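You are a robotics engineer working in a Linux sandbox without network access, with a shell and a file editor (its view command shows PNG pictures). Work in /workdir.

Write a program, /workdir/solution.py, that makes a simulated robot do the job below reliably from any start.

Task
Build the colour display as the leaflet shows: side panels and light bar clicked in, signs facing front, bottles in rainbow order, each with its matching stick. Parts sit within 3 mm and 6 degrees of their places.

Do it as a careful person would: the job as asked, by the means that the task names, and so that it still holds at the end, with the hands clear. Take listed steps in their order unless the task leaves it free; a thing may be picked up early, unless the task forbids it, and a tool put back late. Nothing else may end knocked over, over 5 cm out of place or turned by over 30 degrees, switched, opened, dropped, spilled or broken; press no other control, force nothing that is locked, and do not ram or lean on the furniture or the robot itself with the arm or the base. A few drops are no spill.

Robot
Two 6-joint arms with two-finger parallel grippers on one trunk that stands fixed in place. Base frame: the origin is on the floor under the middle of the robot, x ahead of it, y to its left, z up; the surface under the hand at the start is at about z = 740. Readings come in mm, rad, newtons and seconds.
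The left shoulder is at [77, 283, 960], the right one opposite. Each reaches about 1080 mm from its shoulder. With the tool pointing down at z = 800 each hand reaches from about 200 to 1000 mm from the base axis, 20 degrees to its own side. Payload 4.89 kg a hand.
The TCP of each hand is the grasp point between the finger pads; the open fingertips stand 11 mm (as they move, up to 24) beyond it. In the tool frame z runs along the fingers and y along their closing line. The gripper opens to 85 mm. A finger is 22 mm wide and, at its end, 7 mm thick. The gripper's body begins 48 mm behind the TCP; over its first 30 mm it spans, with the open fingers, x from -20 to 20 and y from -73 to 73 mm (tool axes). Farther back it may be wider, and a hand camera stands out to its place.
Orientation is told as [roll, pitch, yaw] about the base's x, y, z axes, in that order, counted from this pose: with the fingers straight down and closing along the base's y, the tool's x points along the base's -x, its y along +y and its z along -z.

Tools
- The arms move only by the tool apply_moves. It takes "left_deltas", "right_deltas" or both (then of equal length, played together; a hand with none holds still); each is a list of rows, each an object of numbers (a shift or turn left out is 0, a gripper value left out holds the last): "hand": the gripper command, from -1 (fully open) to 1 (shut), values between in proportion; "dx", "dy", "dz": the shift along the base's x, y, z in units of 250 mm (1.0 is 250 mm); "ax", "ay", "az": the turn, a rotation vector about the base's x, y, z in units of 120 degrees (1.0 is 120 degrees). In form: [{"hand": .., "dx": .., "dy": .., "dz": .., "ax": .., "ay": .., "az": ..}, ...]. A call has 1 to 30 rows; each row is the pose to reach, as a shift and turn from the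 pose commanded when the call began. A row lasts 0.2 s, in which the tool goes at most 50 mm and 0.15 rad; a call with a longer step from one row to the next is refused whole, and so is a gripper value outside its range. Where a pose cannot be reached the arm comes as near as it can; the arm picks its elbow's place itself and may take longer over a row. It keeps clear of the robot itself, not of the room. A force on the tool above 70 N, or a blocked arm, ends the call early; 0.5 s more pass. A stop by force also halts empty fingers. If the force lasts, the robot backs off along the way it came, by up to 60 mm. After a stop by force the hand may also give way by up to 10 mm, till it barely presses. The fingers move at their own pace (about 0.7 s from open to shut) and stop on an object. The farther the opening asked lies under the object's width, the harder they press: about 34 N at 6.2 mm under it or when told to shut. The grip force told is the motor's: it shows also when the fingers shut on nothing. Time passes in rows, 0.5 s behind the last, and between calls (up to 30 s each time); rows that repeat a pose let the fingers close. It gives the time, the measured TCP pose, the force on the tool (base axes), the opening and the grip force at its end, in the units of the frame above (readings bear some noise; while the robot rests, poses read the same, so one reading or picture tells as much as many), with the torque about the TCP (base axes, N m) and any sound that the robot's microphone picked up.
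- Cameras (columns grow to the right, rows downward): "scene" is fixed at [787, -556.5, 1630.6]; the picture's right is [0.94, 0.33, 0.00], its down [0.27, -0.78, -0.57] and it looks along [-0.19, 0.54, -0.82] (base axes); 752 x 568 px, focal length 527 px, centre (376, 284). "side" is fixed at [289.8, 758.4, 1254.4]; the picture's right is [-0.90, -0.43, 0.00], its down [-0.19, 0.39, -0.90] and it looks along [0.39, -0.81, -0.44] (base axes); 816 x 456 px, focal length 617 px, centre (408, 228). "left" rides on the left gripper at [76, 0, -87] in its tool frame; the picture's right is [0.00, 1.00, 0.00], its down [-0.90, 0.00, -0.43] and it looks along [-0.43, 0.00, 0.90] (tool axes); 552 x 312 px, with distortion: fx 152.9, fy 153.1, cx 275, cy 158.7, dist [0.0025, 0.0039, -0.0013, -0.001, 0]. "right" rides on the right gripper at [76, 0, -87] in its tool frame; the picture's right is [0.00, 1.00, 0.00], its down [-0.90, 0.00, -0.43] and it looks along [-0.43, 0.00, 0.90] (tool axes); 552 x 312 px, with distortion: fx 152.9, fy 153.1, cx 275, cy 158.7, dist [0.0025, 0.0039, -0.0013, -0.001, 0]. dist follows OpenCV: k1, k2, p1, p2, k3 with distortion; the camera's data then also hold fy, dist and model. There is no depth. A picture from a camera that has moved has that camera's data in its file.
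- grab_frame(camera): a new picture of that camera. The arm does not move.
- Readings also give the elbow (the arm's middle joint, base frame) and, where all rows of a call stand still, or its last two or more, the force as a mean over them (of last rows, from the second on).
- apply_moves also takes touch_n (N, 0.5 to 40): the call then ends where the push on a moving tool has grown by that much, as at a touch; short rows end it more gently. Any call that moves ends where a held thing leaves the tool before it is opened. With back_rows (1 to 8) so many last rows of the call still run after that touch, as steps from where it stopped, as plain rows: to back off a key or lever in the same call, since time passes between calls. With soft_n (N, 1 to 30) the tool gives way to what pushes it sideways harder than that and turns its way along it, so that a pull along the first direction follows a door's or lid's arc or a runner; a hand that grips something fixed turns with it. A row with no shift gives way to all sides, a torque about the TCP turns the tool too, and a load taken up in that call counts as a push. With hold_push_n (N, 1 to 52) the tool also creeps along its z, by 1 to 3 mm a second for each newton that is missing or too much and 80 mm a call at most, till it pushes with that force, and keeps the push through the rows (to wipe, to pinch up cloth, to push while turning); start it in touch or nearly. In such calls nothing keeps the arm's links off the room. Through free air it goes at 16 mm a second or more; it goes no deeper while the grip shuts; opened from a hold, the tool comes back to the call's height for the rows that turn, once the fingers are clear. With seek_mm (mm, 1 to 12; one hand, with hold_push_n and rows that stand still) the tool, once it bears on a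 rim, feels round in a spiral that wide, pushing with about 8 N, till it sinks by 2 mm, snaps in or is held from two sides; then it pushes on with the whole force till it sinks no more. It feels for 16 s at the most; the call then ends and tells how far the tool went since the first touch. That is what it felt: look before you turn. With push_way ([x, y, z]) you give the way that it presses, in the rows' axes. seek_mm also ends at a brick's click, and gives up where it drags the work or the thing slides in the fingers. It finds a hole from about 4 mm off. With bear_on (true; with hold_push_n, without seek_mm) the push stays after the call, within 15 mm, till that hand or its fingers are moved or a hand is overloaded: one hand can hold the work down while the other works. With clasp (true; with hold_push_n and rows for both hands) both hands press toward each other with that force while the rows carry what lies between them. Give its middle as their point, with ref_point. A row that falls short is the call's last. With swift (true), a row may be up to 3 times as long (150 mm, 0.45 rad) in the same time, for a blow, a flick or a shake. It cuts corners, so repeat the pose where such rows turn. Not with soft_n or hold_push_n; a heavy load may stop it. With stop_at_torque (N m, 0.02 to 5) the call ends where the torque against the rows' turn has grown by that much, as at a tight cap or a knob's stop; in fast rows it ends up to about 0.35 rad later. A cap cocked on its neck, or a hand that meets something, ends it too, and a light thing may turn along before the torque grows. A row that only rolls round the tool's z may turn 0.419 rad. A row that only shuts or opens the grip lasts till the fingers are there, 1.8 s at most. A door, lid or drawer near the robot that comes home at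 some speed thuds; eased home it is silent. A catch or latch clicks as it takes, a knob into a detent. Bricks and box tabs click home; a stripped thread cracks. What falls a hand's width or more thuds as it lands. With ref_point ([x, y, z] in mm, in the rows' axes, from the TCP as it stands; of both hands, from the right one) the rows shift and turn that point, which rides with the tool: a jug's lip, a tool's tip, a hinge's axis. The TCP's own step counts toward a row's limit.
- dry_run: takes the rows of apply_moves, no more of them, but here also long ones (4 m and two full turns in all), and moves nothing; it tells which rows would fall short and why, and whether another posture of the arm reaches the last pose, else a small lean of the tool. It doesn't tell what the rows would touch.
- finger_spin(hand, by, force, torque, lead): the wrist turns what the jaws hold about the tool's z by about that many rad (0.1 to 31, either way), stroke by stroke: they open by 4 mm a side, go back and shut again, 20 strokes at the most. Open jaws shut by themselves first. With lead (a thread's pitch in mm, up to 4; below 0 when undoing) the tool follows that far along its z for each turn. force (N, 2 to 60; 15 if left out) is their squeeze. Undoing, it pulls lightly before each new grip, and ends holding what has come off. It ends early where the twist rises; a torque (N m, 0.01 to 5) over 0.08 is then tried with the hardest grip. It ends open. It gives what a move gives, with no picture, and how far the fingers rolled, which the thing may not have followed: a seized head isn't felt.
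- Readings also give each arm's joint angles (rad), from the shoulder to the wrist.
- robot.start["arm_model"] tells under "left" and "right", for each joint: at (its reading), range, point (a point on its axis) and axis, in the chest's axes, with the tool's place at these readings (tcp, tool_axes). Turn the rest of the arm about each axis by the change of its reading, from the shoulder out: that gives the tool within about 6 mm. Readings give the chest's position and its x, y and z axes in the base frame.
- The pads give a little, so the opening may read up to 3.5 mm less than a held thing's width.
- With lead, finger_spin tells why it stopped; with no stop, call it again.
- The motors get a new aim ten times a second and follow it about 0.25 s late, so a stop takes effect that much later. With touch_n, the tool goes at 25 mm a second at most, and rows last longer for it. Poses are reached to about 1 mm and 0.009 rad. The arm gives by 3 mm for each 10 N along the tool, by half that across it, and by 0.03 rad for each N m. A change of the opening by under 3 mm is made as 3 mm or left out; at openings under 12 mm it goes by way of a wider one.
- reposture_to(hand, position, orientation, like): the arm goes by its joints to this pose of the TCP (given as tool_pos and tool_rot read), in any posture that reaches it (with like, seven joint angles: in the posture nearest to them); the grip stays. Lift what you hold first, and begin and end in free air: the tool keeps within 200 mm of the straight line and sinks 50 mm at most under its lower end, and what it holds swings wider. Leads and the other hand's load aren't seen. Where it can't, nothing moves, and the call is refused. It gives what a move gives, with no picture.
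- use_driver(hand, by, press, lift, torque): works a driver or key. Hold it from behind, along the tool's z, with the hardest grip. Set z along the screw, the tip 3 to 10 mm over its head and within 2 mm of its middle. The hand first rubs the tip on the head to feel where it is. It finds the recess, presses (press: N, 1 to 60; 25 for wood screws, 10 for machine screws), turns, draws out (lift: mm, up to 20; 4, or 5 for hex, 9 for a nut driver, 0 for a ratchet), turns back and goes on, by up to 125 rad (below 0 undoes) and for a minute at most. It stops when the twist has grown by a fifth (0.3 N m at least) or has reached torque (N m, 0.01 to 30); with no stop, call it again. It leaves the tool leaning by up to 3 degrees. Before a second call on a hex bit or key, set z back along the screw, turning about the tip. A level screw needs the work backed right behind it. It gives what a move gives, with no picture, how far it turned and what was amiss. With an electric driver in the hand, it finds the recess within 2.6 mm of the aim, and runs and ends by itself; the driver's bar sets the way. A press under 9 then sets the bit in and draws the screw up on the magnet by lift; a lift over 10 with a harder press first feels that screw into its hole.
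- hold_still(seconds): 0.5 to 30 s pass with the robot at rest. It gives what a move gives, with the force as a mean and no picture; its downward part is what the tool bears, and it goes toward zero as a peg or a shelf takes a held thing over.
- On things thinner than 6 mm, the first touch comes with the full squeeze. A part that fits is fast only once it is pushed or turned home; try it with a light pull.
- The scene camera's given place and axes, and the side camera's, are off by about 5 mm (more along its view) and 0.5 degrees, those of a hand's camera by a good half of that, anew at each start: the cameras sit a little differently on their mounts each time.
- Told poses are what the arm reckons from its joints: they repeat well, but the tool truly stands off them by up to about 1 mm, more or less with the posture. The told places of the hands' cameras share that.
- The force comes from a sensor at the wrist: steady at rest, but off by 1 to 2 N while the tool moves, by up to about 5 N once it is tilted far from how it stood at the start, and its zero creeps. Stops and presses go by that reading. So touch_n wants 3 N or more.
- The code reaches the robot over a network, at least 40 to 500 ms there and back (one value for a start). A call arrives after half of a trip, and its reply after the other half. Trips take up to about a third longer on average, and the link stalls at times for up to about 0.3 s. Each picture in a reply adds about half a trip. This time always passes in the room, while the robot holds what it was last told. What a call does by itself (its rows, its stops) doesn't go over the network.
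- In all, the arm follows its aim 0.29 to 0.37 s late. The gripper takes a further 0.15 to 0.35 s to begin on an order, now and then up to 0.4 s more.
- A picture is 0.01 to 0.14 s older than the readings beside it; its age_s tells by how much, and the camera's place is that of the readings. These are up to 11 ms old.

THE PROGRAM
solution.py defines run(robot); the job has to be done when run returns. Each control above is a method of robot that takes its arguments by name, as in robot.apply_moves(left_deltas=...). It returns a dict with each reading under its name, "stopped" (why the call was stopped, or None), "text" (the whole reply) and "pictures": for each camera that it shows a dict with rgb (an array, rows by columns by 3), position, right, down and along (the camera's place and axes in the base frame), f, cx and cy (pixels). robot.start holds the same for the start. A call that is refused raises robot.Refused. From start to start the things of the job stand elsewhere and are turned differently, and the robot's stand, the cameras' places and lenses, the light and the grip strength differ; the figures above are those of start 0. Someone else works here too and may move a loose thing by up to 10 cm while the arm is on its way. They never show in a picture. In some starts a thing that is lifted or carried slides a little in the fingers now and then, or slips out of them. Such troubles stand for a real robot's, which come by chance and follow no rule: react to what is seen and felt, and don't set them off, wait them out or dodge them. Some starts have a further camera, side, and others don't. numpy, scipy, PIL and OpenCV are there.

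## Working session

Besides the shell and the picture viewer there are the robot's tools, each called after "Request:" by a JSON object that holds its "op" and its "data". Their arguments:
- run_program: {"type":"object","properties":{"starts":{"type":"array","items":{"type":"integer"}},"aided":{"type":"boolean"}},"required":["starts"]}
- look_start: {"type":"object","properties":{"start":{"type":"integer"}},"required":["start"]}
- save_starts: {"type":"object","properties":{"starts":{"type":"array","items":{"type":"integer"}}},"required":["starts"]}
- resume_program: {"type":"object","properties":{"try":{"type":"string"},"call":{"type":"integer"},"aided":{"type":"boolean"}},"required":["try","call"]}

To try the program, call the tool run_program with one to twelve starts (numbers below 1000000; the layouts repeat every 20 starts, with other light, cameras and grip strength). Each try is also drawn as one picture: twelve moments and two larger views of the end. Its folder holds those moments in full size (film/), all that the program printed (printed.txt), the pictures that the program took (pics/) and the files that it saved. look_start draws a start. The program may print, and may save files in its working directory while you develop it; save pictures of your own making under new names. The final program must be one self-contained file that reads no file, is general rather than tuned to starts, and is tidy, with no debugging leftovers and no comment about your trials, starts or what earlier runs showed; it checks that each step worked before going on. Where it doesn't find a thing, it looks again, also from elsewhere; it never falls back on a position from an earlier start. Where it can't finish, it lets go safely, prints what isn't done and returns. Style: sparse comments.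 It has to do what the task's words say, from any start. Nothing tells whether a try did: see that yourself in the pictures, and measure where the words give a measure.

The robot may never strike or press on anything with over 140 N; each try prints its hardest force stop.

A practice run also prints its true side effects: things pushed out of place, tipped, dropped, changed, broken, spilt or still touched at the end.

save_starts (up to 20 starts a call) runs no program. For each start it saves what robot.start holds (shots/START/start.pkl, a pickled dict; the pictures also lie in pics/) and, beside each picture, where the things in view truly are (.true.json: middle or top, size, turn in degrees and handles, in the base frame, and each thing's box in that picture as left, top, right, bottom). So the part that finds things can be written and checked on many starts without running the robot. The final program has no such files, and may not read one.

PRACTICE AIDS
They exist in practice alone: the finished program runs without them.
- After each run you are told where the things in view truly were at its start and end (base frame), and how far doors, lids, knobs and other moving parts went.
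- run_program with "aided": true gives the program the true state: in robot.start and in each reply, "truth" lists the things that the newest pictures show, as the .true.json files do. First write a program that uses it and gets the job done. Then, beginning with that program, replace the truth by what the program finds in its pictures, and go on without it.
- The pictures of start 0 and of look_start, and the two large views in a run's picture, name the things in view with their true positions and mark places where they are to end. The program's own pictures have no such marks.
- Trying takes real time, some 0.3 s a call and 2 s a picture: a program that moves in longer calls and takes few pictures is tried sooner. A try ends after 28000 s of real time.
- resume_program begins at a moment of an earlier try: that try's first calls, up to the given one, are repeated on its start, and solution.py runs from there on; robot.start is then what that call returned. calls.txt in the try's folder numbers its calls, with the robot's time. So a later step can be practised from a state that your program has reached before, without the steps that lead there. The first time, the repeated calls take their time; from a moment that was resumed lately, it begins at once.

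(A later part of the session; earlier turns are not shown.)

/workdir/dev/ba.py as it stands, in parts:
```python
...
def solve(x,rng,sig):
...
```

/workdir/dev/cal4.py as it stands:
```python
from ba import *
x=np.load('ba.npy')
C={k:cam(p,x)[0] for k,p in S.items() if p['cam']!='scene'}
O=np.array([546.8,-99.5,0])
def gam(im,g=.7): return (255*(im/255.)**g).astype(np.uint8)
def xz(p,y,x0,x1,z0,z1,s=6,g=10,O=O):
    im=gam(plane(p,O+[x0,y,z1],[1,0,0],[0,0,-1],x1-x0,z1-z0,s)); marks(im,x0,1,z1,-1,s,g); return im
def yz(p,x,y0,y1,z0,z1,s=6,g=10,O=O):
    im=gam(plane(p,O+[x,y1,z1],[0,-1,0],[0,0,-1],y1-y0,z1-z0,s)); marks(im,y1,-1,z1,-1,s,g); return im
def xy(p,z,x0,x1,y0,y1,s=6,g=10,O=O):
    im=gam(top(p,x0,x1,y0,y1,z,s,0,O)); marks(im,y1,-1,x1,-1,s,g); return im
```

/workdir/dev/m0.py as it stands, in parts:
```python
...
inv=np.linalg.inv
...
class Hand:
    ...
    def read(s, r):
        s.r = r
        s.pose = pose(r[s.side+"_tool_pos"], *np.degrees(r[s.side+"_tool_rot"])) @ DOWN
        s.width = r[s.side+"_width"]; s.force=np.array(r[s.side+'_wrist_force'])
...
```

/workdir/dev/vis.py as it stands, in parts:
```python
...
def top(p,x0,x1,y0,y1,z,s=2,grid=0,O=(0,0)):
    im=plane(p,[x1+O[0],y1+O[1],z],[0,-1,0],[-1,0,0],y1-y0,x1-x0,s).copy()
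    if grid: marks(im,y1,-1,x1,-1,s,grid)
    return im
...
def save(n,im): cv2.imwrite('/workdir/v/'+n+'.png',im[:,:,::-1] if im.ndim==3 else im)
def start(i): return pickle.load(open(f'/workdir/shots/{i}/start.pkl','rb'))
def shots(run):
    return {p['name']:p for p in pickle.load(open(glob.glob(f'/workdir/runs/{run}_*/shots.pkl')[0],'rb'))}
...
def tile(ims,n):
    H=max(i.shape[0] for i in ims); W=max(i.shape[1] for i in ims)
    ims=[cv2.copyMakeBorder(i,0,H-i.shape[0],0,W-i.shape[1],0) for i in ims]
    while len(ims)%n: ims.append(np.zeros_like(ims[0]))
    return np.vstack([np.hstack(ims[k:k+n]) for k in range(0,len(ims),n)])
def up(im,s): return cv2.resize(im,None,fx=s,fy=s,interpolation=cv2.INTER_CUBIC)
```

```bash
cd /workdir/runs; grep -E "SLID|MOVED|LOST|OFF" 011_*/log.txt | sed 's/011_start//; s/.log.txt//' | cut -c1-220 | head -50; grep -h RESULT 011_*/log.txt | sort | cut -c10-; grep -h "DZ" 011_*/log.txt | awk '{print $2,$3}' | sort | uniq -c; grep -h "BACK header" 011_*/log.txt | awk '{printf $4" "}'; head -8 011_start0/log.txt | cut -c1-200
```

```text
0:   LOST 14.9 [ 844.9 -277.9  966.3] [ 0.   -0.23 90.18] F [ 0.   0.2 -0.9] w 0.0 25.1 stopped in row 2 (right hand): the held thing left the tool; the commanded pose is now the
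0:   LOST header sign {'name': 'header sign', 'centre': [852.0, -278.0, 809.0], 'size': [190.0, 4.0, 114.0], 'yaw': -90.0, 'tilt': 7, 'foot_top_z': [752.0, 866.0]}
12:   SLID 100 red tester bottle [-0.09  0.51 -3.19] -115.0 0 30.8 15.4
12:   SLID out red tester bottle [ 0.48 -0.09 -4.  ] -115.0 0 32.1 15.4
12:   SLID over red tester bottle [ 0.48 -0.17 -4.1 ] -115.0 0 34.2 15.4
12:   SLID hover red tester bottle [ 0.48 -0.27 -3.8 ] -115.0 0 36.3 15.4
12:   SLID hover orange tester bottle [ 0.18 -0.07 -3.  ] -78.0 0 52.9 14.7
12:   SLID 20 green tester bottle [ -0.72  -0.15 -15.8 ] -103.0 0 81.5 14.4
12:   SLID 100 green tester bottle [ -0.32  -0.35 -15.4 ] -102.0 0 82.6 14.4
12:   SLID out green tester bottle [ -0.72  -0.45 -15.9 ] -103.0 0 83.9 14.4
12:   SLID over green tester bottle [ -0.52   0.05 -16.5 ] -103.0 0 85.2 14.4
12:   SLID hover green tester bottle [ -0.27   0.05 -15.5 ] -102.0 0 86.5 14.4
14:   MOVED header sign [7. 0. 0.] -90.0 7 30.6
16:   SLID grip red tester stick [ 2.46 -0.09  0.01] -90.0 2 103.5 14.0
8:   SLID grip blue tester stick [2.08 0.22 0.7 ] -90.0 1 165.3 14.1
 0 [ 1.2  -0.45 -0.5 ] 0 [ 1.73 -0.46  0.94] [-1.8  0.1 -2. ] 1
 0 [ 1.2  -0.45 -0.5 ] 0 [1.89 0.06 0.93] [-2.1 -0.2 -0.3] 1
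 0 [ 1.2  -0.45 -0.5 ] 1 [ 1.39 -0.76  0.83] [-3.1  0.8 -0.9] 1
 0 [ 1.2  -0.45 -0.5 ] 1 [ 2.39 -0.22  0.53] [-2.3  0.1 -0.5] 1
 0 [ 2.2   0.55 -0.5 ] 1 [ 1.25 -0.44  1.24] [-1.5  0.  -0.1] 2
 0 [ 2.2  -0.45 -0.5 ] 1 [ 1.45 -0.27  0.64] [-1.6  0.  -0.6] 2
 0 [ 2.2  -0.45 -0.5 ] 1 [ 2.05 -0.22  1.24] [-1.5 -0.3 -0.5] 2
 0 [ 2.2  -0.45 -0.5 ] 2 [ 1.45 -0.27  0.84] [-1.6  0.4 -1.3] 2
 0 [ 2.2  -0.45 -0.5 ] 2 [1.29 0.12 1.13] [-0.6  0.1 -1.4] 2
 0 [ 2.2  -0.45 -0.5 ] 2 [1.53 0.04 1.32] [-1.7  0.1 -0.2] 1
 0 [ 2.2  -0.45 -0.5 ] 2 [2.09 0.   0.73] [-1.8 -0.8 -1.2] 2
 0 [ 4.2  -0.45 -0.5 ] 6 [ 1.71 -0.    1.15] [-2.1 -0.2 -0.2] 1
 0 [-2.8  -0.45 -0.5 ] 6 [ 2.55 -0.15  1.44] [-2.7  0.5  0.5] 1
 0 [-2.8  -0.45 -0.5 ] 6 [1.55 0.   1.34] [-1.8 -0.3 -1.2] 2
 0 [2.2  1.55 0.5 ] 4 [ 1.59 -0.49  0.93] [-2.3  0.8 -0.6] 1
 1 [ 1.2  -0.45 -0.5 ] 0 [ 2.19 -0.05  1.13] [-1.9 -0.3 -0.8] 1
 1 [ 1.2  -0.45 -0.5 ] 0 [1.93 0.04 1.02] [-1.6 -0.2 -0.6] 0
 1 [ 1.2  -0.45 -0.5 ] 1 [ 1.09 -0.52  0.53] [-1.   0.4  0. ] 1
 1 [ 1.2  -0.45 -0.5 ] 1 [ 1.95 -0.    1.04] [-1.7 -0.1 -1. ] 1
 1 [ 2.2  -0.45 -0.5 ] 1 [ 1.51 -0.14  0.95] [-1.3  0.7 -0.4] 1
 1 [ 2.2  -0.45 -0.5 ] 1 [ 2.08 -0.4   1.05] [-1.6  0.1 -0.6] 1
 1 [ 2.2  -0.45 -0.5 ] 1 [ 2.45 -0.01  0.64] [-1.7  0.4  0.3] 1
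 1 [ 2.2  -0.45 -0.5 ] 1 [1.43 0.25 1.44] [-1.9 -0.3 -0.5] 2
 1 [ 2.2  -0.45 -0.5 ] 2 [ 1.85 -0.01  1.14] [-2.  -0.1 -1.1] 2
 1 [-2.8   0.55 -0.5 ] 6 [0.39 0.31 0.93] [-1.1  0.6 -0.2] 2
 1 [-2.8   0.55 -0.5 ] 6 [2.11 0.21 1.35] [-1.2 -0.3 -0.2] 2
 1 [-2.8  -0.45 -0.5 ] 6 [ 0.65 -0.    1.14] [-1.2 -0.5 -0.2] 2
 1 [-2.8  -0.45 -0.5 ] 6 [0.85 0.27 1.04] [-1.9  0.4 -0.2] 2
 1 [-2.8  -0.45 -0.5 ] 6 [0.95 0.72 1.14] [-1.2 -0.4  0.7] 2
 2 [ 1.2   0.55 -0.5 ] 0 [1.54 0.19 0.78] [-1.8 -0.5  0.1] 0
 2 [ 1.2  -0.45 -0.5 ] 0 [ 1.54 -0.41  0.78] [-1.1  0.2  0.5] 1
 2 [ 1.2  -0.45 -0.5 ] 0 [ 1.58 -0.49  1.39] [-2.1  0.6 -0.3] 0
 2 [ 1.2  -0.45 -0.5 ] 0 [1.38 0.03 1.09] [-1.4  0.1 -0.4] 0
 2 [ 1.2  -0.45 -0.5 ] 0 [1.78 0.59 0.59] [-1.8 -1.   0.3] 1
 2 [ 1.2  -0.45 -0.5 ] 1 [ 0.54 -0.21  1.18] [-1.9  0.6 -0.4] 1
 2 [ 1.2  -0.45 -0.5 ] 1 [ 1.52 -0.05  0.88] [-1.3  0.1 -0.4] 1
 2 [ 1.2  -0.45 -0.5 ] 1 [ 1.64 -0.4   0.78] [-1.4  0.8 -0.1] 1
 2 [ 1.2  -0.45 -0.5 ] 1 [ 2.08 -0.25  0.77] [-1.6  0.3  0.4] 1
 2 [ 2.2   0.55 -0.5 ] 1 [ 1.62 -0.01  1.38] [-1.6 -0.3 -0.1] 1
 2 [ 2.2  -0.45 -0.5 ] 1 [ 1.38 -1.    0.59] [-1.9 -0.2 -0.7] 1
 2 [ 2.2  -0.45 -0.5 ] 1 [ 2.04 -0.    1.  ] [-2.   0.6 -0.3] 0
 2 [ 2.2  -0.45 -0.5 ] 1 [ 2.52 -0.01  1.48] [-1.8  0.4 -0.1] 1
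 2 [ 2.2  -0.45 -0.5 ] 1 [0.94 0.33 0.7 ] [-1.7 -0.3 -0.6] 2
 2 [ 2.2  -0.45 -0.5 ] 2 [1.42 0.35 0.38] [-2.7  0.1 -0.3] 2
 2 [ 4.2  -0.45 -0.5 ] 6 [ 2.36  0.16 10.17] [-0.3  0.1 -0.5] 0
 2 [ 4.2  -0.45 -0.5 ] 6 [-0.02 -0.01  1.37] [-1.1  0.6 -0.8] 1
 2 [-2.8  -0.45 -0.5 ] 6 [ 0.84 -0.51  1.1 ] [-1.1  1.2  0.5] 2
 2 [-2.8  -0.45 -0.5 ] 6 [1.02 0.14 1.08] [-1.5  0.1 -0.2] 2
      2 (-0.9, 0)
      1 (-1.8, 0)
      2 (0, -0.9)
    107 (0, 0)
      2 (0, 0.9)
     10 (0.9, 0)
      1 (1.8, 0)
0 0 0 0 0 0 0 0 0 2 0 [696.8    0.45 765.  ]
header sign 2.5
   grip 11.6 [ 845.1 -278.   866.1] [ 0.   -0.23 90.18] F [-0.3  0.1  0.5] w 4.0 30.3
   in grip header sign [-0.1  -0.23 -0.1 ] -90.0 0 11.6 4.0
   in 20 header sign [ 0.1  -0.23 -0.3 ] -90.0 0 13.3 4.0
   LOST 14.9 [ 844.9 -277.9  966.3] [ 0.   -0.23 90.18] F [ 0.   0.2 -0.9] w 0.0 25.1 stopped in row 2 (right hand): the held thing left the tool; the commanded pose is now the
   LOST header sign {'name': 'header sign', 'centre': [852.0, -278.0, 809.0], 'size': [190.0, 4.0, 114.0], 'yaw': -90.0, 'tilt': 7, 'foot_top_z': [752.0, 866.0]}
red tester bottle 1.1
```

```bash
cd /workdir/dev; cat > t.py <<'E'
from cal4 import *
np.set_printoptions(precision=1,suppress=True,linewidth=170)
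for k,p in C.items(): print(k,p['position']-O,np.round(p['along'],2),end='; ')
s=start(0); 
for j in s['arm_model']['right']['joints'] if 'joints' in s['arm_model']['right'] else [s['arm_model']['right']]: print(j)
print([ (p['name'],p['cam']) for p in pickle.load(open('/workdir/runs/008_start5/shots.pkl','rb'))])
print([ (p['name'],p['cam']) for p in pickle.load(open('/workdir/runs/008_start4/shots.pkl','rb'))])
E
python3 t.py; grep -h "in grip.*stick\|SLID grip" ../runs/011_*/log.txt | sed 's/.*stick//; s/\].*//' | tr -d '[' | awk '{printf $1" "}'
```

```text
rb0 [ -81.7    0.6 1091.3] [ 0.4  0.  -0.9]; rb1 [-51.7   0.1 951.1] [ 0.4  0.  -0.9]; rb2 [ -6.1 -37.5 951.2] [-0.   0.4 -0.9]; rb3 [ -6.   42.7 901. ] [-0.   0.4 -0.9]; rb4 [  -7.1 -117.2  901.3] [-0.   0.4 -0.9]; rb5 [-61.5  71.1 900.9] [ 0.4  0.  -0.9]; rb6 [-61.7 -70.2 900.8] [ 0.4  0.  -0.9]; rb7 [ -3.1 -43.4 900.7] [-0.  -0.4 -0.9]; rb8 [ -3.8 116.4 901.1] [ 0.  -0.4 -0.9]; rb9 [ -4.1  36.  951.1] [-0.  -0.4 -0.9]; rb10 [-35.4   0.4 945.1] [ 0.  0. -1.]; rb11 [-112.9    0.6  880.1] [ 0.8  0.  -0.6]; rs1 [ 33.2  70.4 876.3] [ 0.6  0.  -0.8]; rs2 [ 33.9 -69.1 876.4] [ 0.6  0.  -0.8]; rs3 [ 104.9 -117.7  941.4] [-0.   0.4 -0.9]; rs4 [103.9  22.4 941. ] [-0.   0.4 -0.9]; rk0 [ -81.9 -269.4  991.6] [ 0.4  0.  -0.9]; rk1 [-143.3 -263.5  940.9] [ 0.4  0.  -0.9]; rk2 [-211.1 -263.5  842.1] [ 0.8  0.  -0.6]; rk3 [-155.7 -263.3  922.2] [ 0.8  0.  -0.6]; rl1 [  -1.5 -277.2  922.2] [ 0.4  0.  -0.9]; rl2 [   8.3 -278.   899.3] [ 0.6  0.  -0.8]; rl3 [  59.2 -277.6 1001.9] [ 0.4  0.  -0.9]; rl4 [  74.4 -354.8 1002. ] [-0.   0.4 -0.9]; rl5 [  44.4 -427.1  941.5] [-0.   0.4 -0.9]; rk4 [ -67.6 -409.9  941.4] [-0.   0.4 -0.9]; rk5 [ -65.3 -119.9  941.8] [ 0.  -0.4 -0.9]; rl6 [  46.8 -124.9  942. ] [ 0.  -0.4 -0.9]; rl7 [  46.7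 -144.4  891.8] [ 0.  -0.4 -0.9]; lb0 [ -81.    -3.8 1085.8] [ 0.4  0.  -0.9]; lb1 [-50.5  -3.5 945.8] [ 0.4  0.  -0.9]; lb2 [ -1.7 -36.3 945.7] [-0.   0.4 -0.9]; lb3 [ -2.3  43.2 895.9] [-0.   0.4 -0.9]; lb4 [  -1.9 -116.6  895.9] [-0.   0.4 -0.9]; lb5 [-60.1  67.  896.1] [ 0.4 -0.  -0.9]; lb6 [-60.2 -73.7 896.3] [ 0.4  0.  -0.9]; lb7 [ -7.1 -45.9 896.4] [ 0.  -0.4 -0.9]; lb8 [ -6.7 115.  896.2] [-0.  -0.4 -0.9]; lb9 [ -6.5  34.8 946.4] [-0.  -0.4 -0.9]; lb10 [-36.5  -3.6 940. ] [ 0.  0. -1.]; lb11 [-108.9   -3.8  876. ] [ 0.8  0.  -0.6]; lt0 [-80.6 261.1 985.7] [ 0.4  0.  -0.9]; lt1 [-130.9  261.7  936. ] [ 0.4  0.  -0.9]; lt2 [-203.7  231.5  847.1] [ 0.8  0.  -0.6]; lt3 [-153.6  261.4  916.9] [ 0.8  0.  -0.6]; lp1 [ 18.9 261.7 946. ] [ 0.4  0.  -0.9]; lp2 [107.6 188.1 945.9] [-0.   0.4 -0.9]; lp3 [107.7  88.5 885.3] [-0.   0.7 -0.7]; lp4 [107.3  80.7 836.6] [ 0.   0.8 -0.6]; lp5 [102.9 355.  955.9] [-0.  -0.4 -0.9]; lp6 [102.8 449.6 914.7] [ 0.  -0.7 -0.7]; lp7 [102.7 447.9 837.6] [ 0.  -0.8 -0.6]; g1 [-49.7 218.3 999.8] [ 0. -1.  0.]; g1r [ -48.   -77.  1041.9] [-0.   0.4 -0.9]; g2 [-49.7 218.3 999.8] [ 0. -1.  0.]; g2r [ -48.   -77.  1041.9] [-0.   0.4 -0.9]; g3 [-49.7 218.3 999.8] [ 0. -1.  0.]; g3r [ -48.   -77.  1041.9] [-0.   0.4 -0.9]; g4 [-49.7 218.3 999.8] [ 0. -1.  0.]; {'at': [0.23213, 0.08692, 0.0, 1.7078, 1.79455, 1.57167, 0.23213], 'range': [[-2.96706, 2.96706], [-1.65806, 1.95477], [0.0, 0.0], [0.03491, 2.86234], [-1.15192, 4.76475], [-2.96706, 2.96706], [-3.05433, 3.05433]], 'point': [[60.0, -420.0, 0.0], [28.3, -285.7, 0.0], [28.3, -285.7, 0.0], [94.3, -404.7, 423.4], [466.3, -316.8, 336.4], [437.1, -193.2, 336.4], [534.4, -170.3, 236.4]], 'axis': [[0.0, 0.0, 1.0], [-0.23, 0.9732, 0.0], [0.0, 0.0, 0.0], [-0.23, 0.9732, 0.0], [0.23, -0.9732, 0.0], [-0.9732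, -0.23, 0.0001], [0.0001, -0.0008, -1.0]], 'slides': [False, False, False, False, False, False, False], 'tcp': [534.4, -170.4, 94.3], 'tool_axes': [[-1.0, 0.0001, -0.0001], [0.0001, 1.0, -0.0008], [0.0001, -0.0008, -1.0]]}
[('panel', 'right'), ('panel0', 'left'), ('bar', 'left'), ('bar0', 'right'), ('bare', 'left'), ('bare0', 'right'), ('sign', 'left'), ('sign0', 'right'), ('signe', 'left'), ('signe0', 'right'), ('head', 'left'), ('head0', 'right'), ('heade', 'left'), ('heade0', 'right'), ('stick', 'left'), ('stick0', 'right'), ('sticke', 'left'), ('sticke0', 'right')]
[('redobs', 'left'), ('redk', 'right'), ('redin', 'left'), ('reddone', 'left'), ('purpleobs', 'left'), ('purplek', 'right'), ('purplein', 'left'), ('purpledone', 'left'), ('blueobs', 'left'), ('bluek', 'right'), ('bluein', 'left'), ('bluedone', 'left'), ('greenobs', 'left'), ('greenk', 'right'), ('greenin', 'left'), ('greendone', 'left')]
0.76 0.54 0.34 0.34 0.56 0.66 0.36 0.37 0.84 0.16 0.74 0.92 1.96 1.76 1.32 1.86 1.12 -0.16 0.64 0.86 0.24 0.24 0.38 0.98 0.87 0.22 0.34 0.64 2.46 0.88 1.78 1.78 0.94 0.86 0.74 0.3 0.48 0.36 0.25 0.64 0.42 0.68 0.74 1.67 1.64 1.24 2.08 1.82 
```

```bash
cd /workdir/dev; cat > t.py <<'E'
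from cal4 import *
ims=[yz(C['rk2'],-66.5,-257,-225,745,835,8,5),yz(C['rk2'],-66.5,-303,-271,745,835,8,5),xz(C['rk4'],-333,-82,-50,745,835,8,5),xz(C['rk5'],-195,-82,-50,745,835,8,5),yz(C['lt2'],-55,219,251,745,835,8,5),xz(C['lp7'],320,-6,26,745,835,8,5)]
save('a',tile(ims,6))
S={p['name']:p for p in pickle.load(open('/workdir/runs/008_start5/shots.pkl','rb'))}
save('b',tile([S[k]['rgb'][::-1,::-1] for k in('bar','bare','stick','sticke','panel','sign')],3))
E
python3 t.py
```

```text
(no output)
```

View /workdir/v/a.png

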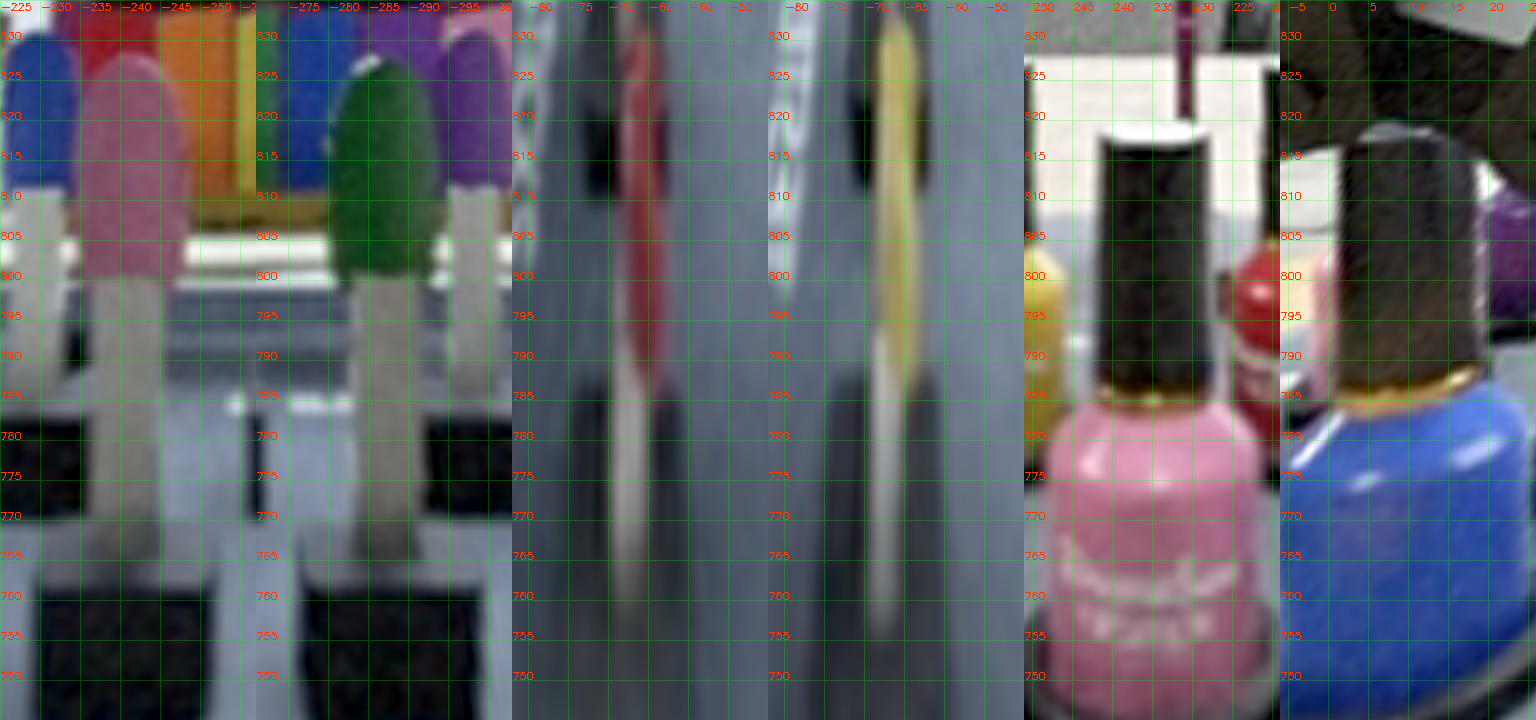

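View /workdir/v/b.png

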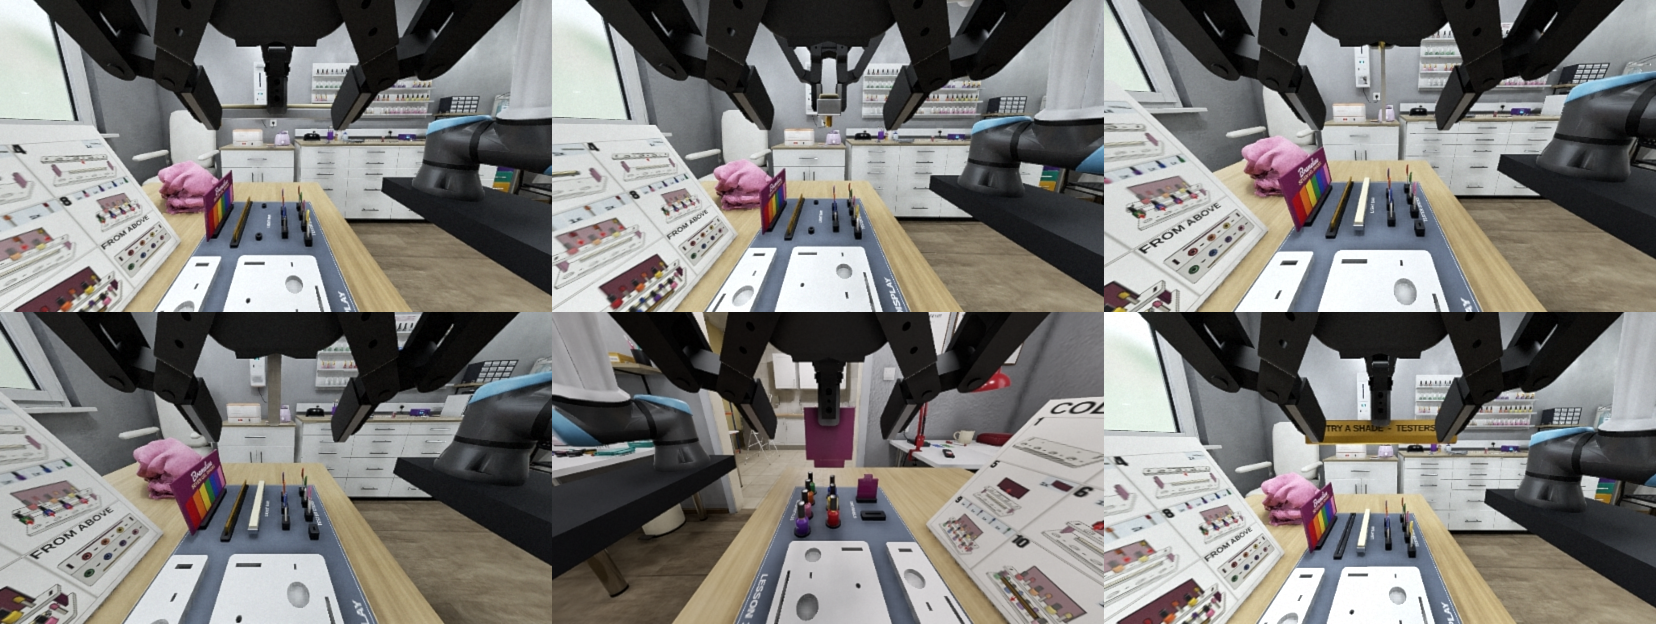

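```bash
mkdir -p /workdir/src; cd /workdir/src; cat > a_geo.py <<'E'
"""Builds the colour display in the order of its leaflet.

Lengths are in mm, poses are 4x4 matrices. A part's frame has its origin under
the middle of its foot, x toward the back of the display and z up.
"""
from functools import lru_cache
from itertools import product

import cv2
import numpy as np
from numpy.linalg import inv, norm
from scipy import ndimage
from scipy.spatial import ConvexHull
from scipy.spatial.transform import Rotation

UP = np.array([0.0, 0.0, 1.0])
DOWN = np.diag([-1.0, 1.0, -1.0, 1.0])


class Failed(Exception):
    """A step did not work."""


# ---------------------------------------------------------------- poses

def pose(at=(0, 0, 0), roll=0, pitch=0, yaw=0):
    T = np.eye(4)
    T[:3, :3] = Rotation.from_euler("xyz", [roll, pitch, yaw], degrees=True).as_matrix()
    T[:3, 3] = at
    return T


def moved(T, shift=(0, 0, 0), turn=(0, 0, 0)):
    """T shifted, and turned about its own origin, in the outer frame's axes."""
    T = T.copy()
    T[:3, 3] += shift
    T[:3, :3] = Rotation.from_rotvec(turn).as_matrix() @ T[:3, :3]
    return T


def gap(A, B):
    """The shift and the turn that lead from A to B."""
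    return B[:3, 3] - A[:3, 3], Rotation.from_matrix(B[:3, :3] @ A[:3, :3].T).as_rotvec()


def nudge(x):
    return moved(np.eye(4), x[:3], np.radians(x[3:6]))


def apply(T, points):
    return np.asarray(points) @ T[:3, :3].T + T[:3, 3]


def heading(T):
    return np.degrees(np.arctan2(T[1, 0] - T[0, 1], T[0, 0] + T[1, 1]))


def tilt(T):
    return np.degrees(np.arccos(np.clip(T[2, 2], -1, 1)))


def unit(v):
    return v / (norm(v, axis=-1, keepdims=True) + 1e-9)


def dot(a, b):
    return (a * b).sum(-1)


# ---------------------------------------------------------------- shapes

class Solid:
    """A convex piece of one colour. Edge samples hold point, direction and both faces' normals."""

    def __init__(self, colour, points):
        self.colour = colour
        hull = ConvexHull(np.array(points, float))
        self.corners = hull.points[hull.vertices]
        self.faces = hull.points[hull.simplices]
        self.planes = np.unique(hull.equations.round(5), axis=0)
        edges = []
        for i, (corners, others) in enumerate(zip(hull.simplices, hull.neighbors)):
            for k, j in enumerate(others):
                n, m = hull.equations[[i, j], :3]
                if j > i and n @ m < 0.9999:
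                    edges += edge(*hull.points[np.delete(corners, k)], n, m)
        self.edges = np.array(edges)


def edge(a, b, n, m):
    count = int(np.ceil(min(norm(b - a) / 2, 8 + norm(b - a) / 6)))
    return [(a + (b - a) * (i + 0.5) / count, unit(b - a), n, m) for i in range(count)]


def box(colour, xs, ys, zs):
    return Solid(colour, list(product(xs, ys, zs)))


def slab(colour, depth, width, zs):
    return box(colour, (-depth / 2, depth / 2), (-width / 2, width / 2), zs)


def circle(x, y, r, z, count=20):
    turns = np.arange(count) * 2 * np.pi / count
    return [(x + r * np.cos(a), y + r * np.sin(a), z) for a in turns]


def oblong(x, y, depth, width, z):
    return [(x + a * depth / 2, y + b * width / 2, z) for a, b in ((1, 1), (-1, 1), (-1, -1), (1, -1))]


def turned(colour, profile, y=0):
    return Solid(colour, [p for r, z in profile for p in circle(0, y, r, z)])


def plate(depth, width, height, r):
    corners = oblong(0, 0, depth - 2 * r, width - 2 * r, 0)
    return Solid("white", [p for x, y, _ in corners for z in (0, height) for p in circle(x, y, r, z, 12)])


class Shape:
    """Convex solids, and the outlines of holes in their top."""

    def __init__(self, solids, holes=()):
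        self.solids = solids
        rims = []
        for outline in map(np.array, holes):
            for a, b in zip(outline, np.roll(outline, -1, 0)):
                rims += edge(a, b, UP, np.cross(UP, unit(b - a)))
        self.rims = np.array(rims).reshape(-1, 4, 3)
        skin = []
        for a, b, c in np.concatenate([s.faces for s in solids]):
            u = np.linspace(0, 1, int(max(norm(b - a), norm(c - a)) / 2.5) + 2)[:, None, None]
            v = np.linspace(0, 1, int(norm(c - b) / 2.5) + 2)[:, None]
            skin.append((a + u * (b - a + v * (c - b))).reshape(-1, 3))
        skin = np.concatenate([s.corners for s in solids] + skin)
        self.skin = skin[np.unique(np.round(skin / 2) @ [1e6, 1e3, 1], return_index=True)[1]]


def fingertip(width):
    """How far the fingers reach beyond the TCP."""
    return np.sqrt(57.5 ** 2 - (width / 2 - 5.5) ** 2) - 33


@lru_cache(maxsize=None)
def gripper(width):
    h, t = width / 2, fingertip(width)
    finger = [(h, t), (h + 7, t), (h + 11, t - 6), (h + 11, t - 42), (h, t - 42)]
    links = [(h, t - 39), (h + 13, t - 39), (h + 30, t - 46), (61 + h / 4, -62 - h / 2), (5, -80)]
    solids = [Solid(None, [(x, side * y, z) for y, z in outline for x in (-half, half)])
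              for outline, half in ((finger, 11), (links, 19)) for side in (-1, 1)]
    return Shape(solids + [
        slab(None, 40, 44, (-80, -47)), turned(None, [(28, -60), (39, -80), (45, -200)]),
        box(None, (-56, -30), (-16, 16), (-120, -82)), box(None, (62, 102), (-24, 24), (-122, -80))])
E
cat > b_kit.py <<'E'


# ---------------------------------------------------------------- the kit

UPPER = {"red": 82, "orange": 12, "yellow": -58}
LOWER = {"green": 117, "blue": 47, "purple": -23, "pink": -93}
STICK_ASIDE = -33


def tester_holes(x, row, z):
    return ([circle(x, y, 13.75, z) for y in row.values()]
            + [oblong(x, y + STICK_ASIDE, 3.6, 9, z) for y in row.values()])


BASE = Shape([plate(140, 290, 16, 8)],
             tester_holes(-26, LOWER, 16) + [oblong(-59, 0, 4.6, 181, 16)]
             + [oblong(40, y, 36.4, 6.4, 16) for y in (-128, 128)]
             + [circle(40, y, 3.2, 16, 8) for y in (-70, 70)])
SHELF = Shape([plate(56, 290, 14, 5)],
              tester_holes(-9, UPPER, 14) + [oblong(19, 0, 4.6, 121, 14)]
              + [oblong(0, y, 23, 7.2, 14) for y in (-128, 128)])
PANEL = Shape([slab("plum", 54, 6, (10, 68)), slab("plum", 35, 6, (0, 12)), slab("plum", 22, 6, (66, 80))])
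BAR = Shape([slab("cream", 15, 174, (17, 22)), slab("steel", 18, 180, (8, 18))]
            + [turned(None, [(2.5, 0), (2.5, 9)], y) for y in (-70, 70)])
HEADER = Shape([slab("plum", 4, 190, (11, 115)), slab("plum", 4, 120, (0, 13))])
SIGN = Shape([slab("gold", 4, 180, (0, 28))])


def bottle(colour):
    return Shape([turned(colour, [(12, 0), (13, 2), (13, 29), (11.7, 33.5), (8, 37)]),
                  turned("black", [(7.5, 38.5), (7, 70)])])


def stick(colour):
    outline = [(6.5, 52), (7, 60), (6.8, 68), (5.6, 74), (3.4, 77.7), (1, 79)]
    nail = [(x + 3.6 * (k * half / 7) ** 2, k * half, z)
            for half, z in outline for k in (-1, -0.6, 0, 0.6, 1) for x in (-1.25, 0)]
    return Shape([Solid(colour, nail), slab("ivory", 2.5, 8, (0, 52))])
E
cat > c_vis.py <<'E'


# ---------------------------------------------------------------- seeing

# hue, its spread, least saturation, least and most brightness
TINTS = {
    "red": (358, 9, 0.6, 25, 999), "orange": (20, 8, 0.6, 50, 999), "yellow": (48, 8, 0.55, 60, 999),
    "green": (135, 25, 0.45, 20, 999), "blue": (222, 12, 0.5, 30, 999), "purple": (272, 16, 0.42, 25, 999),
    "pink": (335, 12, 0.25, 90, 999), "plum": (324, 13, 0.42, 20, 190), "gold": (40, 9, 0.62, 30, 999),
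}


def ramp(value, middle, width):
    return np.clip(0.5 + (value - middle) / width, 0, 1)


def sample(image, uv, outside=0.0, method=cv2.INTER_LINEAR):
    flat = uv.reshape(-1, 2).astype(np.float32)
    rows = np.resize(flat, (len(flat) // 1024 + 1, 1024, 2))
    out = cv2.remap(image, rows, None, method, borderValue=outside)
    return out.reshape(-1, *image.shape[2:])[:len(flat)].reshape(*uv.shape[:-1], *image.shape[2:])


class View:
    """A picture from a hand's camera, with the grippers as they stood."""

    def __init__(self, picture, hand, grippers):
        self.hand, self.grippers = hand, grippers
        self.rgb = np.asarray(picture["rgb"], np.float32)
        self.told = pose(picture["position"])
        self.told[:3, :3] = Rotation.from_matrix(
            np.array([picture[k] for k in ("right", "down", "along")]).T).as_matrix()
        self.focal = np.array([picture["f"], picture.get("fy", picture["f"])])
        self.centre = np.array([picture["cx"], picture["cy"]]) - 0.5
        self.dist = picture.get("dist", [0] * 5)
        self.maps = {}

    @property
    def pose(self):
        return self.told @ self.hand.mount

    def pixels(self, points):
        """Where points given in the camera's frame show."""
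        k1, k2, p1, p2, k3 = self.dist
        x, y = (np.clip(points[..., i] / np.maximum(points[..., 2], 1e-3), -2.5, 2.5) for i in (0, 1))
        r = x * x + y * y
        s = np.maximum(1 + r * (k1 + r * (k2 + r * k3)), 0.8) + 2 * (p1 * y + p2 * x)
        return np.stack([x * s + p2 * r, y * s + p1 * r], -1) * self.focal + self.centre

    def project(self, points):
        return self.pixels(apply(inv(self.pose), points))

    def likeness(self, colour):
        """For each pixel, from 0 to 1, how much it looks like that colour."""
        if colour not in self.maps:
            hue, sat, value = cv2.split(cv2.cvtColor(cv2.GaussianBlur(self.rgb, (0, 0), 0.6), cv2.COLOR_RGB2HSV))
            if colour in TINTS:
                middle, spread, pale, dark, bright = TINTS[colour]
                like = (ramp(spread, abs((hue - middle + 180) % 360 - 180), 6) * ramp(sat, pale, 0.16)
                        * ramp(value, dark, 20) * ramp(bright, value, 40))
                if colour == "pink":
                    like *= ramp(0.6, sat, 0.12)
            elif colour == "black":
                like = ramp(60, value, 40)
            else:
                like = ramp(0.25, sat, 0.14) * ramp(self.rgb[..., 0], 160, 50)
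            self.maps[colour] = like.astype(np.float32)
        return self.maps[colour]

    def cover(self, placed_solids, margin):
        mask = np.zeros(self.rgb.shape[:2], np.uint8)
        for solid, T in placed_solids:
            points = apply(inv(self.pose) @ T, solid.corners)
            if points[:, 2].min() > 3:
                cv2.fillConvexPoly(mask, cv2.convexHull(self.pixels(points).round().astype(np.int32)), 1)
        return cv2.dilate(mask, np.ones((2 * margin + 1,) * 2, np.uint8)) > 0


def hidden(points, eye, solid, margin):
    """Which points the solid, grown by the margin, hides from the eye."""
    normals, offsets = solid.planes[:, :3], solid.planes[:, 3] - margin
    start, rate = normals @ eye + offsets, (points - eye) @ normals.T
    if start.max() < 0:
        return np.zeros(len(points), bool)
    cross = -start / np.where(abs(rate) < 1e-9, 1e-9, rate)
    return np.where(rate <= -1e-9, cross, 0).max(1) < np.where(rate > -1e-9, cross, 1).min(1).clip(max=1)


def outline(view, shape, T, others):
    """The shape's edge samples that this view should show: colour, point, direction, way out."""
    eye = apply(inv(T), view.pose[:3, 3])
    groups = []
    for solid in shape.solids:
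        point, along, n, m = solid.edges.transpose(1, 0, 2)
        a, b = dot(n, unit(eye - point)), dot(m, unit(eye - point))
        keep = a * b < 0
        if solid.colour == "white":
            keep &= np.where(a > 0, n[:, 2], m[:, 2]) > 0.9
        if solid.colour:
            groups.append((solid.colour, point[keep], along[keep], unit(n + m)[keep]))
    if len(shape.rims):
        groups.append(("white", shape.rims[:, 0], shape.rims[:, 1], shape.rims[:, 3]))
    screens = [(shape, T, -0.3)] + [(*o, 1.5) for o in others] + [(*g, 2) for g in view.grippers]
    for colour, point, along, out in groups:
        uv = view.project(apply(T, point))
        keep = ((uv > 6) & (uv < np.array(view.rgb.shape[1::-1]) - 7)).all(1)
        for screen, S, margin in screens:
            local, local_eye = apply(inv(S) @ T, point), apply(inv(S), view.pose[:3, 3])
            for solid in screen.solids:
                keep[keep] = ~hidden(local[keep], local_eye, solid, margin)
        if keep.any():
            yield colour, point[keep], along[keep], out[keep]


def find_edges(view, samples, C, reach):
    """Seeks each sample's edge within reach (pixels); C leads from the shape's frame to the camera's."""
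    steps = np.arange(-reach - 2.5, reach + 2.51, 0.25)
    found = [np.zeros((0, 8))]
    for colour, point, along, out in samples:
        uv = view.pixels(apply(C, point))
        tangent = unit(view.pixels(apply(C, point + 0.1 * along)) - uv)
        normal = tangent[:, ::-1] * [1, -1]
        normal *= np.sign(dot(view.pixels(apply(C, point + 0.1 * out)) - uv, normal))[:, None]
        line = uv[:, None] + steps[:, None] * normal[:, None]
        rgb = sum(sample(view.rgb, line + k * tangent[:, None], method=cv2.INTER_CUBIC) for k in (-0.7, 0, 0.7)) / 3
        slope = -4 * ndimage.gaussian_filter1d(rgb, 2, axis=1, order=1)[:, 8:-8]
        if colour == "white":
            strength = slope.mean(2)
        else:
            strength = dot(slope, unit(rgb[:, 6:-10] - rgb[:, 16:])) / 1.7
        merit = strength * np.exp(-0.4 * (steps[8:-8] / reach) ** 2)
        if colour in TINTS or colour == "black":
            like = sample(view.likeness(colour), line)
            merit *= np.clip(np.maximum(like[:, :-16], like[:, 4:-12]) - 0.7 * like[:, 16:], 0, 1)
        rows, best = np.arange(len(uv)), merit[:, 1:-1].argmax(1) + 1
        for _ in range(3):
            best = np.clip(best + np.stack([strength[rows, best + k] for k in (-1, 0, 1)]).argmax(0) - 1,
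                           1, merit.shape[1] - 2)
        a, b, c = (strength[rows, best + k] for k in (-1, 0, 1))
        offset = steps[8 + best] + np.clip(0.125 * (a - c) / (a - 2 * b + c - 1e-6), -0.2, 0.2)
        weight = ramp(merit[rows, best], 6, 8) * (b >= a) * (b >= c)
        found.append(np.c_[point, uv + offset[:, None] * normal, normal, weight])
    return np.concatenate(found)


def fit(views, samples, placing, spread, reaches):
    """Finds the x (prior: 0 +- spread) for which placing(x), one matrix a view, lays the samples on edges.

    Gives x and the share of the samples that then lie on one.
    """
    spread = np.append(spread, 0.3) + 1e-4
    x = np.zeros(len(spread))

    def misses(x):
        # the last unknown is how much blur fattens the thing
        return np.concatenate([dot(v.pixels(apply(C, e[:, :3])) - e[:, 3:5], e[:, 5:7]) + x[-1]
                               for v, C, e in zip(views, placing(x[:-1]), edges)])

    for reach in reaches:
        edges = [find_edges(v, s, C, reach) for v, s, C in zip(views, samples, placing(x[:-1]))]
        trust = np.concatenate(edges)[:, 7]
        miss = misses(x)
        slopes = np.stack([(misses(x + d) - miss) / 1e-3 for d in 1e-3 * np.eye(len(x))], 1)
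        for _ in range(4):
            weight = 3 * trust / (1 + (miss / (0.25 * reach)) ** 2)
            x = x - np.linalg.solve(slopes.T * weight @ slopes + np.diag(spread ** -2),
                                    slopes.T @ (weight * miss) + x / spread ** 2)
            miss = misses(x)
    return x[:-1], (trust * (abs(miss) < 0.8)).sum() / (len(miss) + 5)


def refine(shape, T, views, others, spread, about=None, reaches=(4, 2.5, 1.5, 1.5)):
    """Fits a pose to the pictures' edges; spread (mm, degrees) is in the axes of the frame `about`."""
    about = T if about is None else about
    cameras = [inv(v.pose) @ about for v in views]
    rest = inv(about) @ T
    samples = [list(outline(v, shape, T, others)) for v in views]
    x, share = fit(views, samples, lambda x: np.array(cameras) @ nudge(x) @ rest, spread, reaches)
    return about @ nudge(x) @ rest, share


def calibrate(hand, views, T):
    """Finds how the camera truly sits on the hand, and the base's pose with it."""
    for reaches in ((7, 5, 4), (3, 2, 1.5, 1.5)):
        cameras = np.array([inv(v.pose) @ T for v in views])
        samples = [list(outline(v, BASE, T, [])) for v in views]
        x, share = fit(views, samples, lambda x: inv(nudge(x[:6])) @ cameras @ nudge(x[6:]),
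                       [4, 4, 4, 0.5, 0.5, 0.5, 8, 8, 8, 0, 0, 3], reaches)
        hand.mount, T = hand.mount @ nudge(x[:6]), T @ nudge(x[6:])
    return T, share
E
cd ../dev; cat > h.py <<'E'
import glob,pickle,time,sys
exec(''.join(open(f).read() for f in sorted(glob.glob('/workdir/src/[a-y]_*.py'))))
from vis import save,tile,up
np.set_printoptions(precision=2,suppress=True,linewidth=170)
class FH:
    def __init__(s): s.mount=np.eye(4)
def load(run):
    H={'left':FH(),'right':FH()}; V={}
    for p in pickle.load(open(f'/workdir/runs/{run}/shots.pkl','rb')):
        if p['cam'] not in H: continue
        T=np.eye(4); T[:3,:3]=p['tR']; T[:3,3]=p['tp']
        g=[(gripper(round(w)),P) for P,w in p['hands'].values()] if 'hands' in p else [(gripper(round(p['w'])),T)]
        v=View(p,H[p['cam']],g); v.tool=T; v.truth={t['name']:t for t in p.get('truth') or []}; v.name=p['name']; V[p['name']]=v
    return H,V
def e6(T): return np.r_[T[:3,3],Rotation.from_matrix(T[:3,:3]).as_euler('xyz',degrees=True)]
def draw(v,shape,T,others=(),s=3,crop=True,pad=15,reach=1.5):
    im=up(v.rgb.clip(0,255).astype(np.uint8),s); S=list(outline(v,shape,T,others))
    e=find_edges(v,S,inv(v.pose)@T,reach); uv=v.project(apply(T,e[:,:3]))
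    for a,b,w in zip(uv,e[:,3:5],e[:,7]):
        a=tuple(((a+.5)*s-.5).round().astype(int)); b=tuple(((b+.5)*s-.5).round().astype(int))
        if w>.3: cv2.line(im,a,b,(255,255,0),1)
        cv2.circle(im,a,1 if s>3 else 0,(0,255,0) if w>.3 else (255,0,0),-1)
    if crop:
        q=v.project(apply(T,shape.skin)); lo=(q.min(0)-pad).clip(0).astype(int)*s; hi=(q.max(0)+pad).astype(int)*s; im=im[lo[1]:hi[1],lo[0]:hi[0]]
    return im[::-1,::-1].copy()
E
cat > t.py <<'E'
from h import *
for run,b in(('009_start13',(647,0)),('009_start2',(697,50)),('009_start9',(697,-150)),('009_start18',(647,-100))):
    H,V=load(run)
    for s in('left','right'):
      for ids in((0,1,2,3,4),(1,2,3,4),range(9)):
        H[s].mount=np.eye(4); t=time.time()
        T,sh=calibrate(H[s],[V[s[0]+'c%d'%i] for i in ids],pose([b[0]+3,b[1]-3,752],yaw=1))
        print(run,s,e6(T),e6(H[s].mount),round(sh,2),round(time.time()-t,1))
E
python3 t.py
```

```text
009_start13 left [647.    -0.24 748.81  -0.    -0.     0.05] [ 1.52 -0.91 -3.17 -0.12 -0.07 -0.18] 0.96 0.2
009_start13 left [647.    -0.22 748.78  -0.    -0.     0.07] [ 1.31 -0.91 -3.12 -0.12 -0.01 -0.18] 0.98 0.2
009_start13 left [647.01  -0.24 748.8   -0.    -0.     0.01] [ 1.45 -1.07 -3.15 -0.18 -0.06 -0.15] 0.97 0.4
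009_start13 right [647.4   -0.27 749.54   0.    -0.    -0.02] [-0.03  0.48  1.15 -0.1  -0.11 -0.01] 1.0 0.2
009_start13 right [647.39  -0.26 749.6   -0.    -0.     0.  ] [ 0.04  0.7   1.15 -0.03 -0.12 -0.04] 0.99 0.2
009_start13 right [647.37  -0.27 749.6    0.    -0.    -0.01] [-0.01  0.68  1.09 -0.04 -0.11 -0.02] 1.0 0.4
009_start2 left [697.08  50.02 748.93   0.    -0.     0.04] [ 1.09 -0.52  0.61  0.03 -0.16 -0.18] 0.97 0.2
009_start2 left [697.09  50.04 748.9    0.    -0.     0.05] [ 1.02 -0.68  0.63 -0.02 -0.13 -0.19] 0.98 0.2
009_start2 left [697.09  50.07 748.96   0.     0.    -0.02] [ 0.8  -0.62  0.64  0.01 -0.09 -0.11] 0.98 0.4
009_start2 right [697.15  49.85 749.18   0.    -0.    -0.01] [ 1.63 -0.32  3.87 -0.15 -0.17  0.05] 0.61 0.2
009_start2 right [697.14  49.9  749.21   0.    -0.     0.05] [ 1.46 -0.14  3.83 -0.08 -0.11  0.02] 0.63 0.2
009_start2 right [697.13  49.88 749.28   0.    -0.     0.02] [ 1.52 -0.22  3.74 -0.14 -0.14  0.04] 0.53 0.4
009_start9 left [ 697.25 -149.56  748.35    0.     -0.      0.  ] [-0.38 -3.52  4.64  0.24 -0.07  0.02] 0.96 0.2
009_start9 left [ 697.26 -149.54  748.3     0.     -0.      0.03] [-0.41 -3.71  4.65  0.19 -0.06  0.  ] 0.98 0.2
009_start9 left [ 697.23 -149.5   748.44    0.     -0.      0.02] [-0.52 -3.35  4.57  0.28 -0.03  0.02] 0.97 0.4
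009_start9 right [ 697.02 -149.65  749.36    0.     -0.     -0.01] [ 1.63 -0.46  6.57  0.13 -0.05  0.2 ] 0.99 0.2
009_start9 right [ 697.02 -149.66  749.35    0.     -0.     -0.03] [ 1.68 -0.49  6.58  0.12 -0.07  0.2 ] 1.0 0.2
009_start9 right [ 697.02 -149.63  749.37    0.     -0.      0.01] [ 1.51 -0.4   6.54  0.14 -0.01  0.19] 1.0 0.4
009_start18 left [646.6  -99.94 749.14   0.     0.    -0.09] [ 0.9   0.57 -1.25  0.13  0.05 -0.3 ] 0.92 0.2
009_start18 left [646.59 -99.95 749.09   0.    -0.    -0.08] [ 0.9   0.41 -1.24  0.08  0.06 -0.32] 0.96 0.2
009_start18 left [646.6  -99.89 748.97   0.    -0.    -0.03] [ 0.8   0.4  -1.12  0.1   0.09 -0.34] 0.95 0.4
009_start18 right [ 646.99 -100.13  748.66   -0.     -0.     -0.08] [ 2.48 -0.98  2.88  0.15  0.08  0.06] 1.0 0.2
009_start18 right [ 646.99 -100.11  748.72    0.     -0.     -0.04] [ 2.32 -0.79  2.85  0.21  0.14  0.04] 1.0 0.2
009_start18 right [ 647.   -100.1   748.64   -0.     -0.     -0.05] [ 2.45 -0.98  2.87  0.16  0.1   0.03] 1.0 0.4
```

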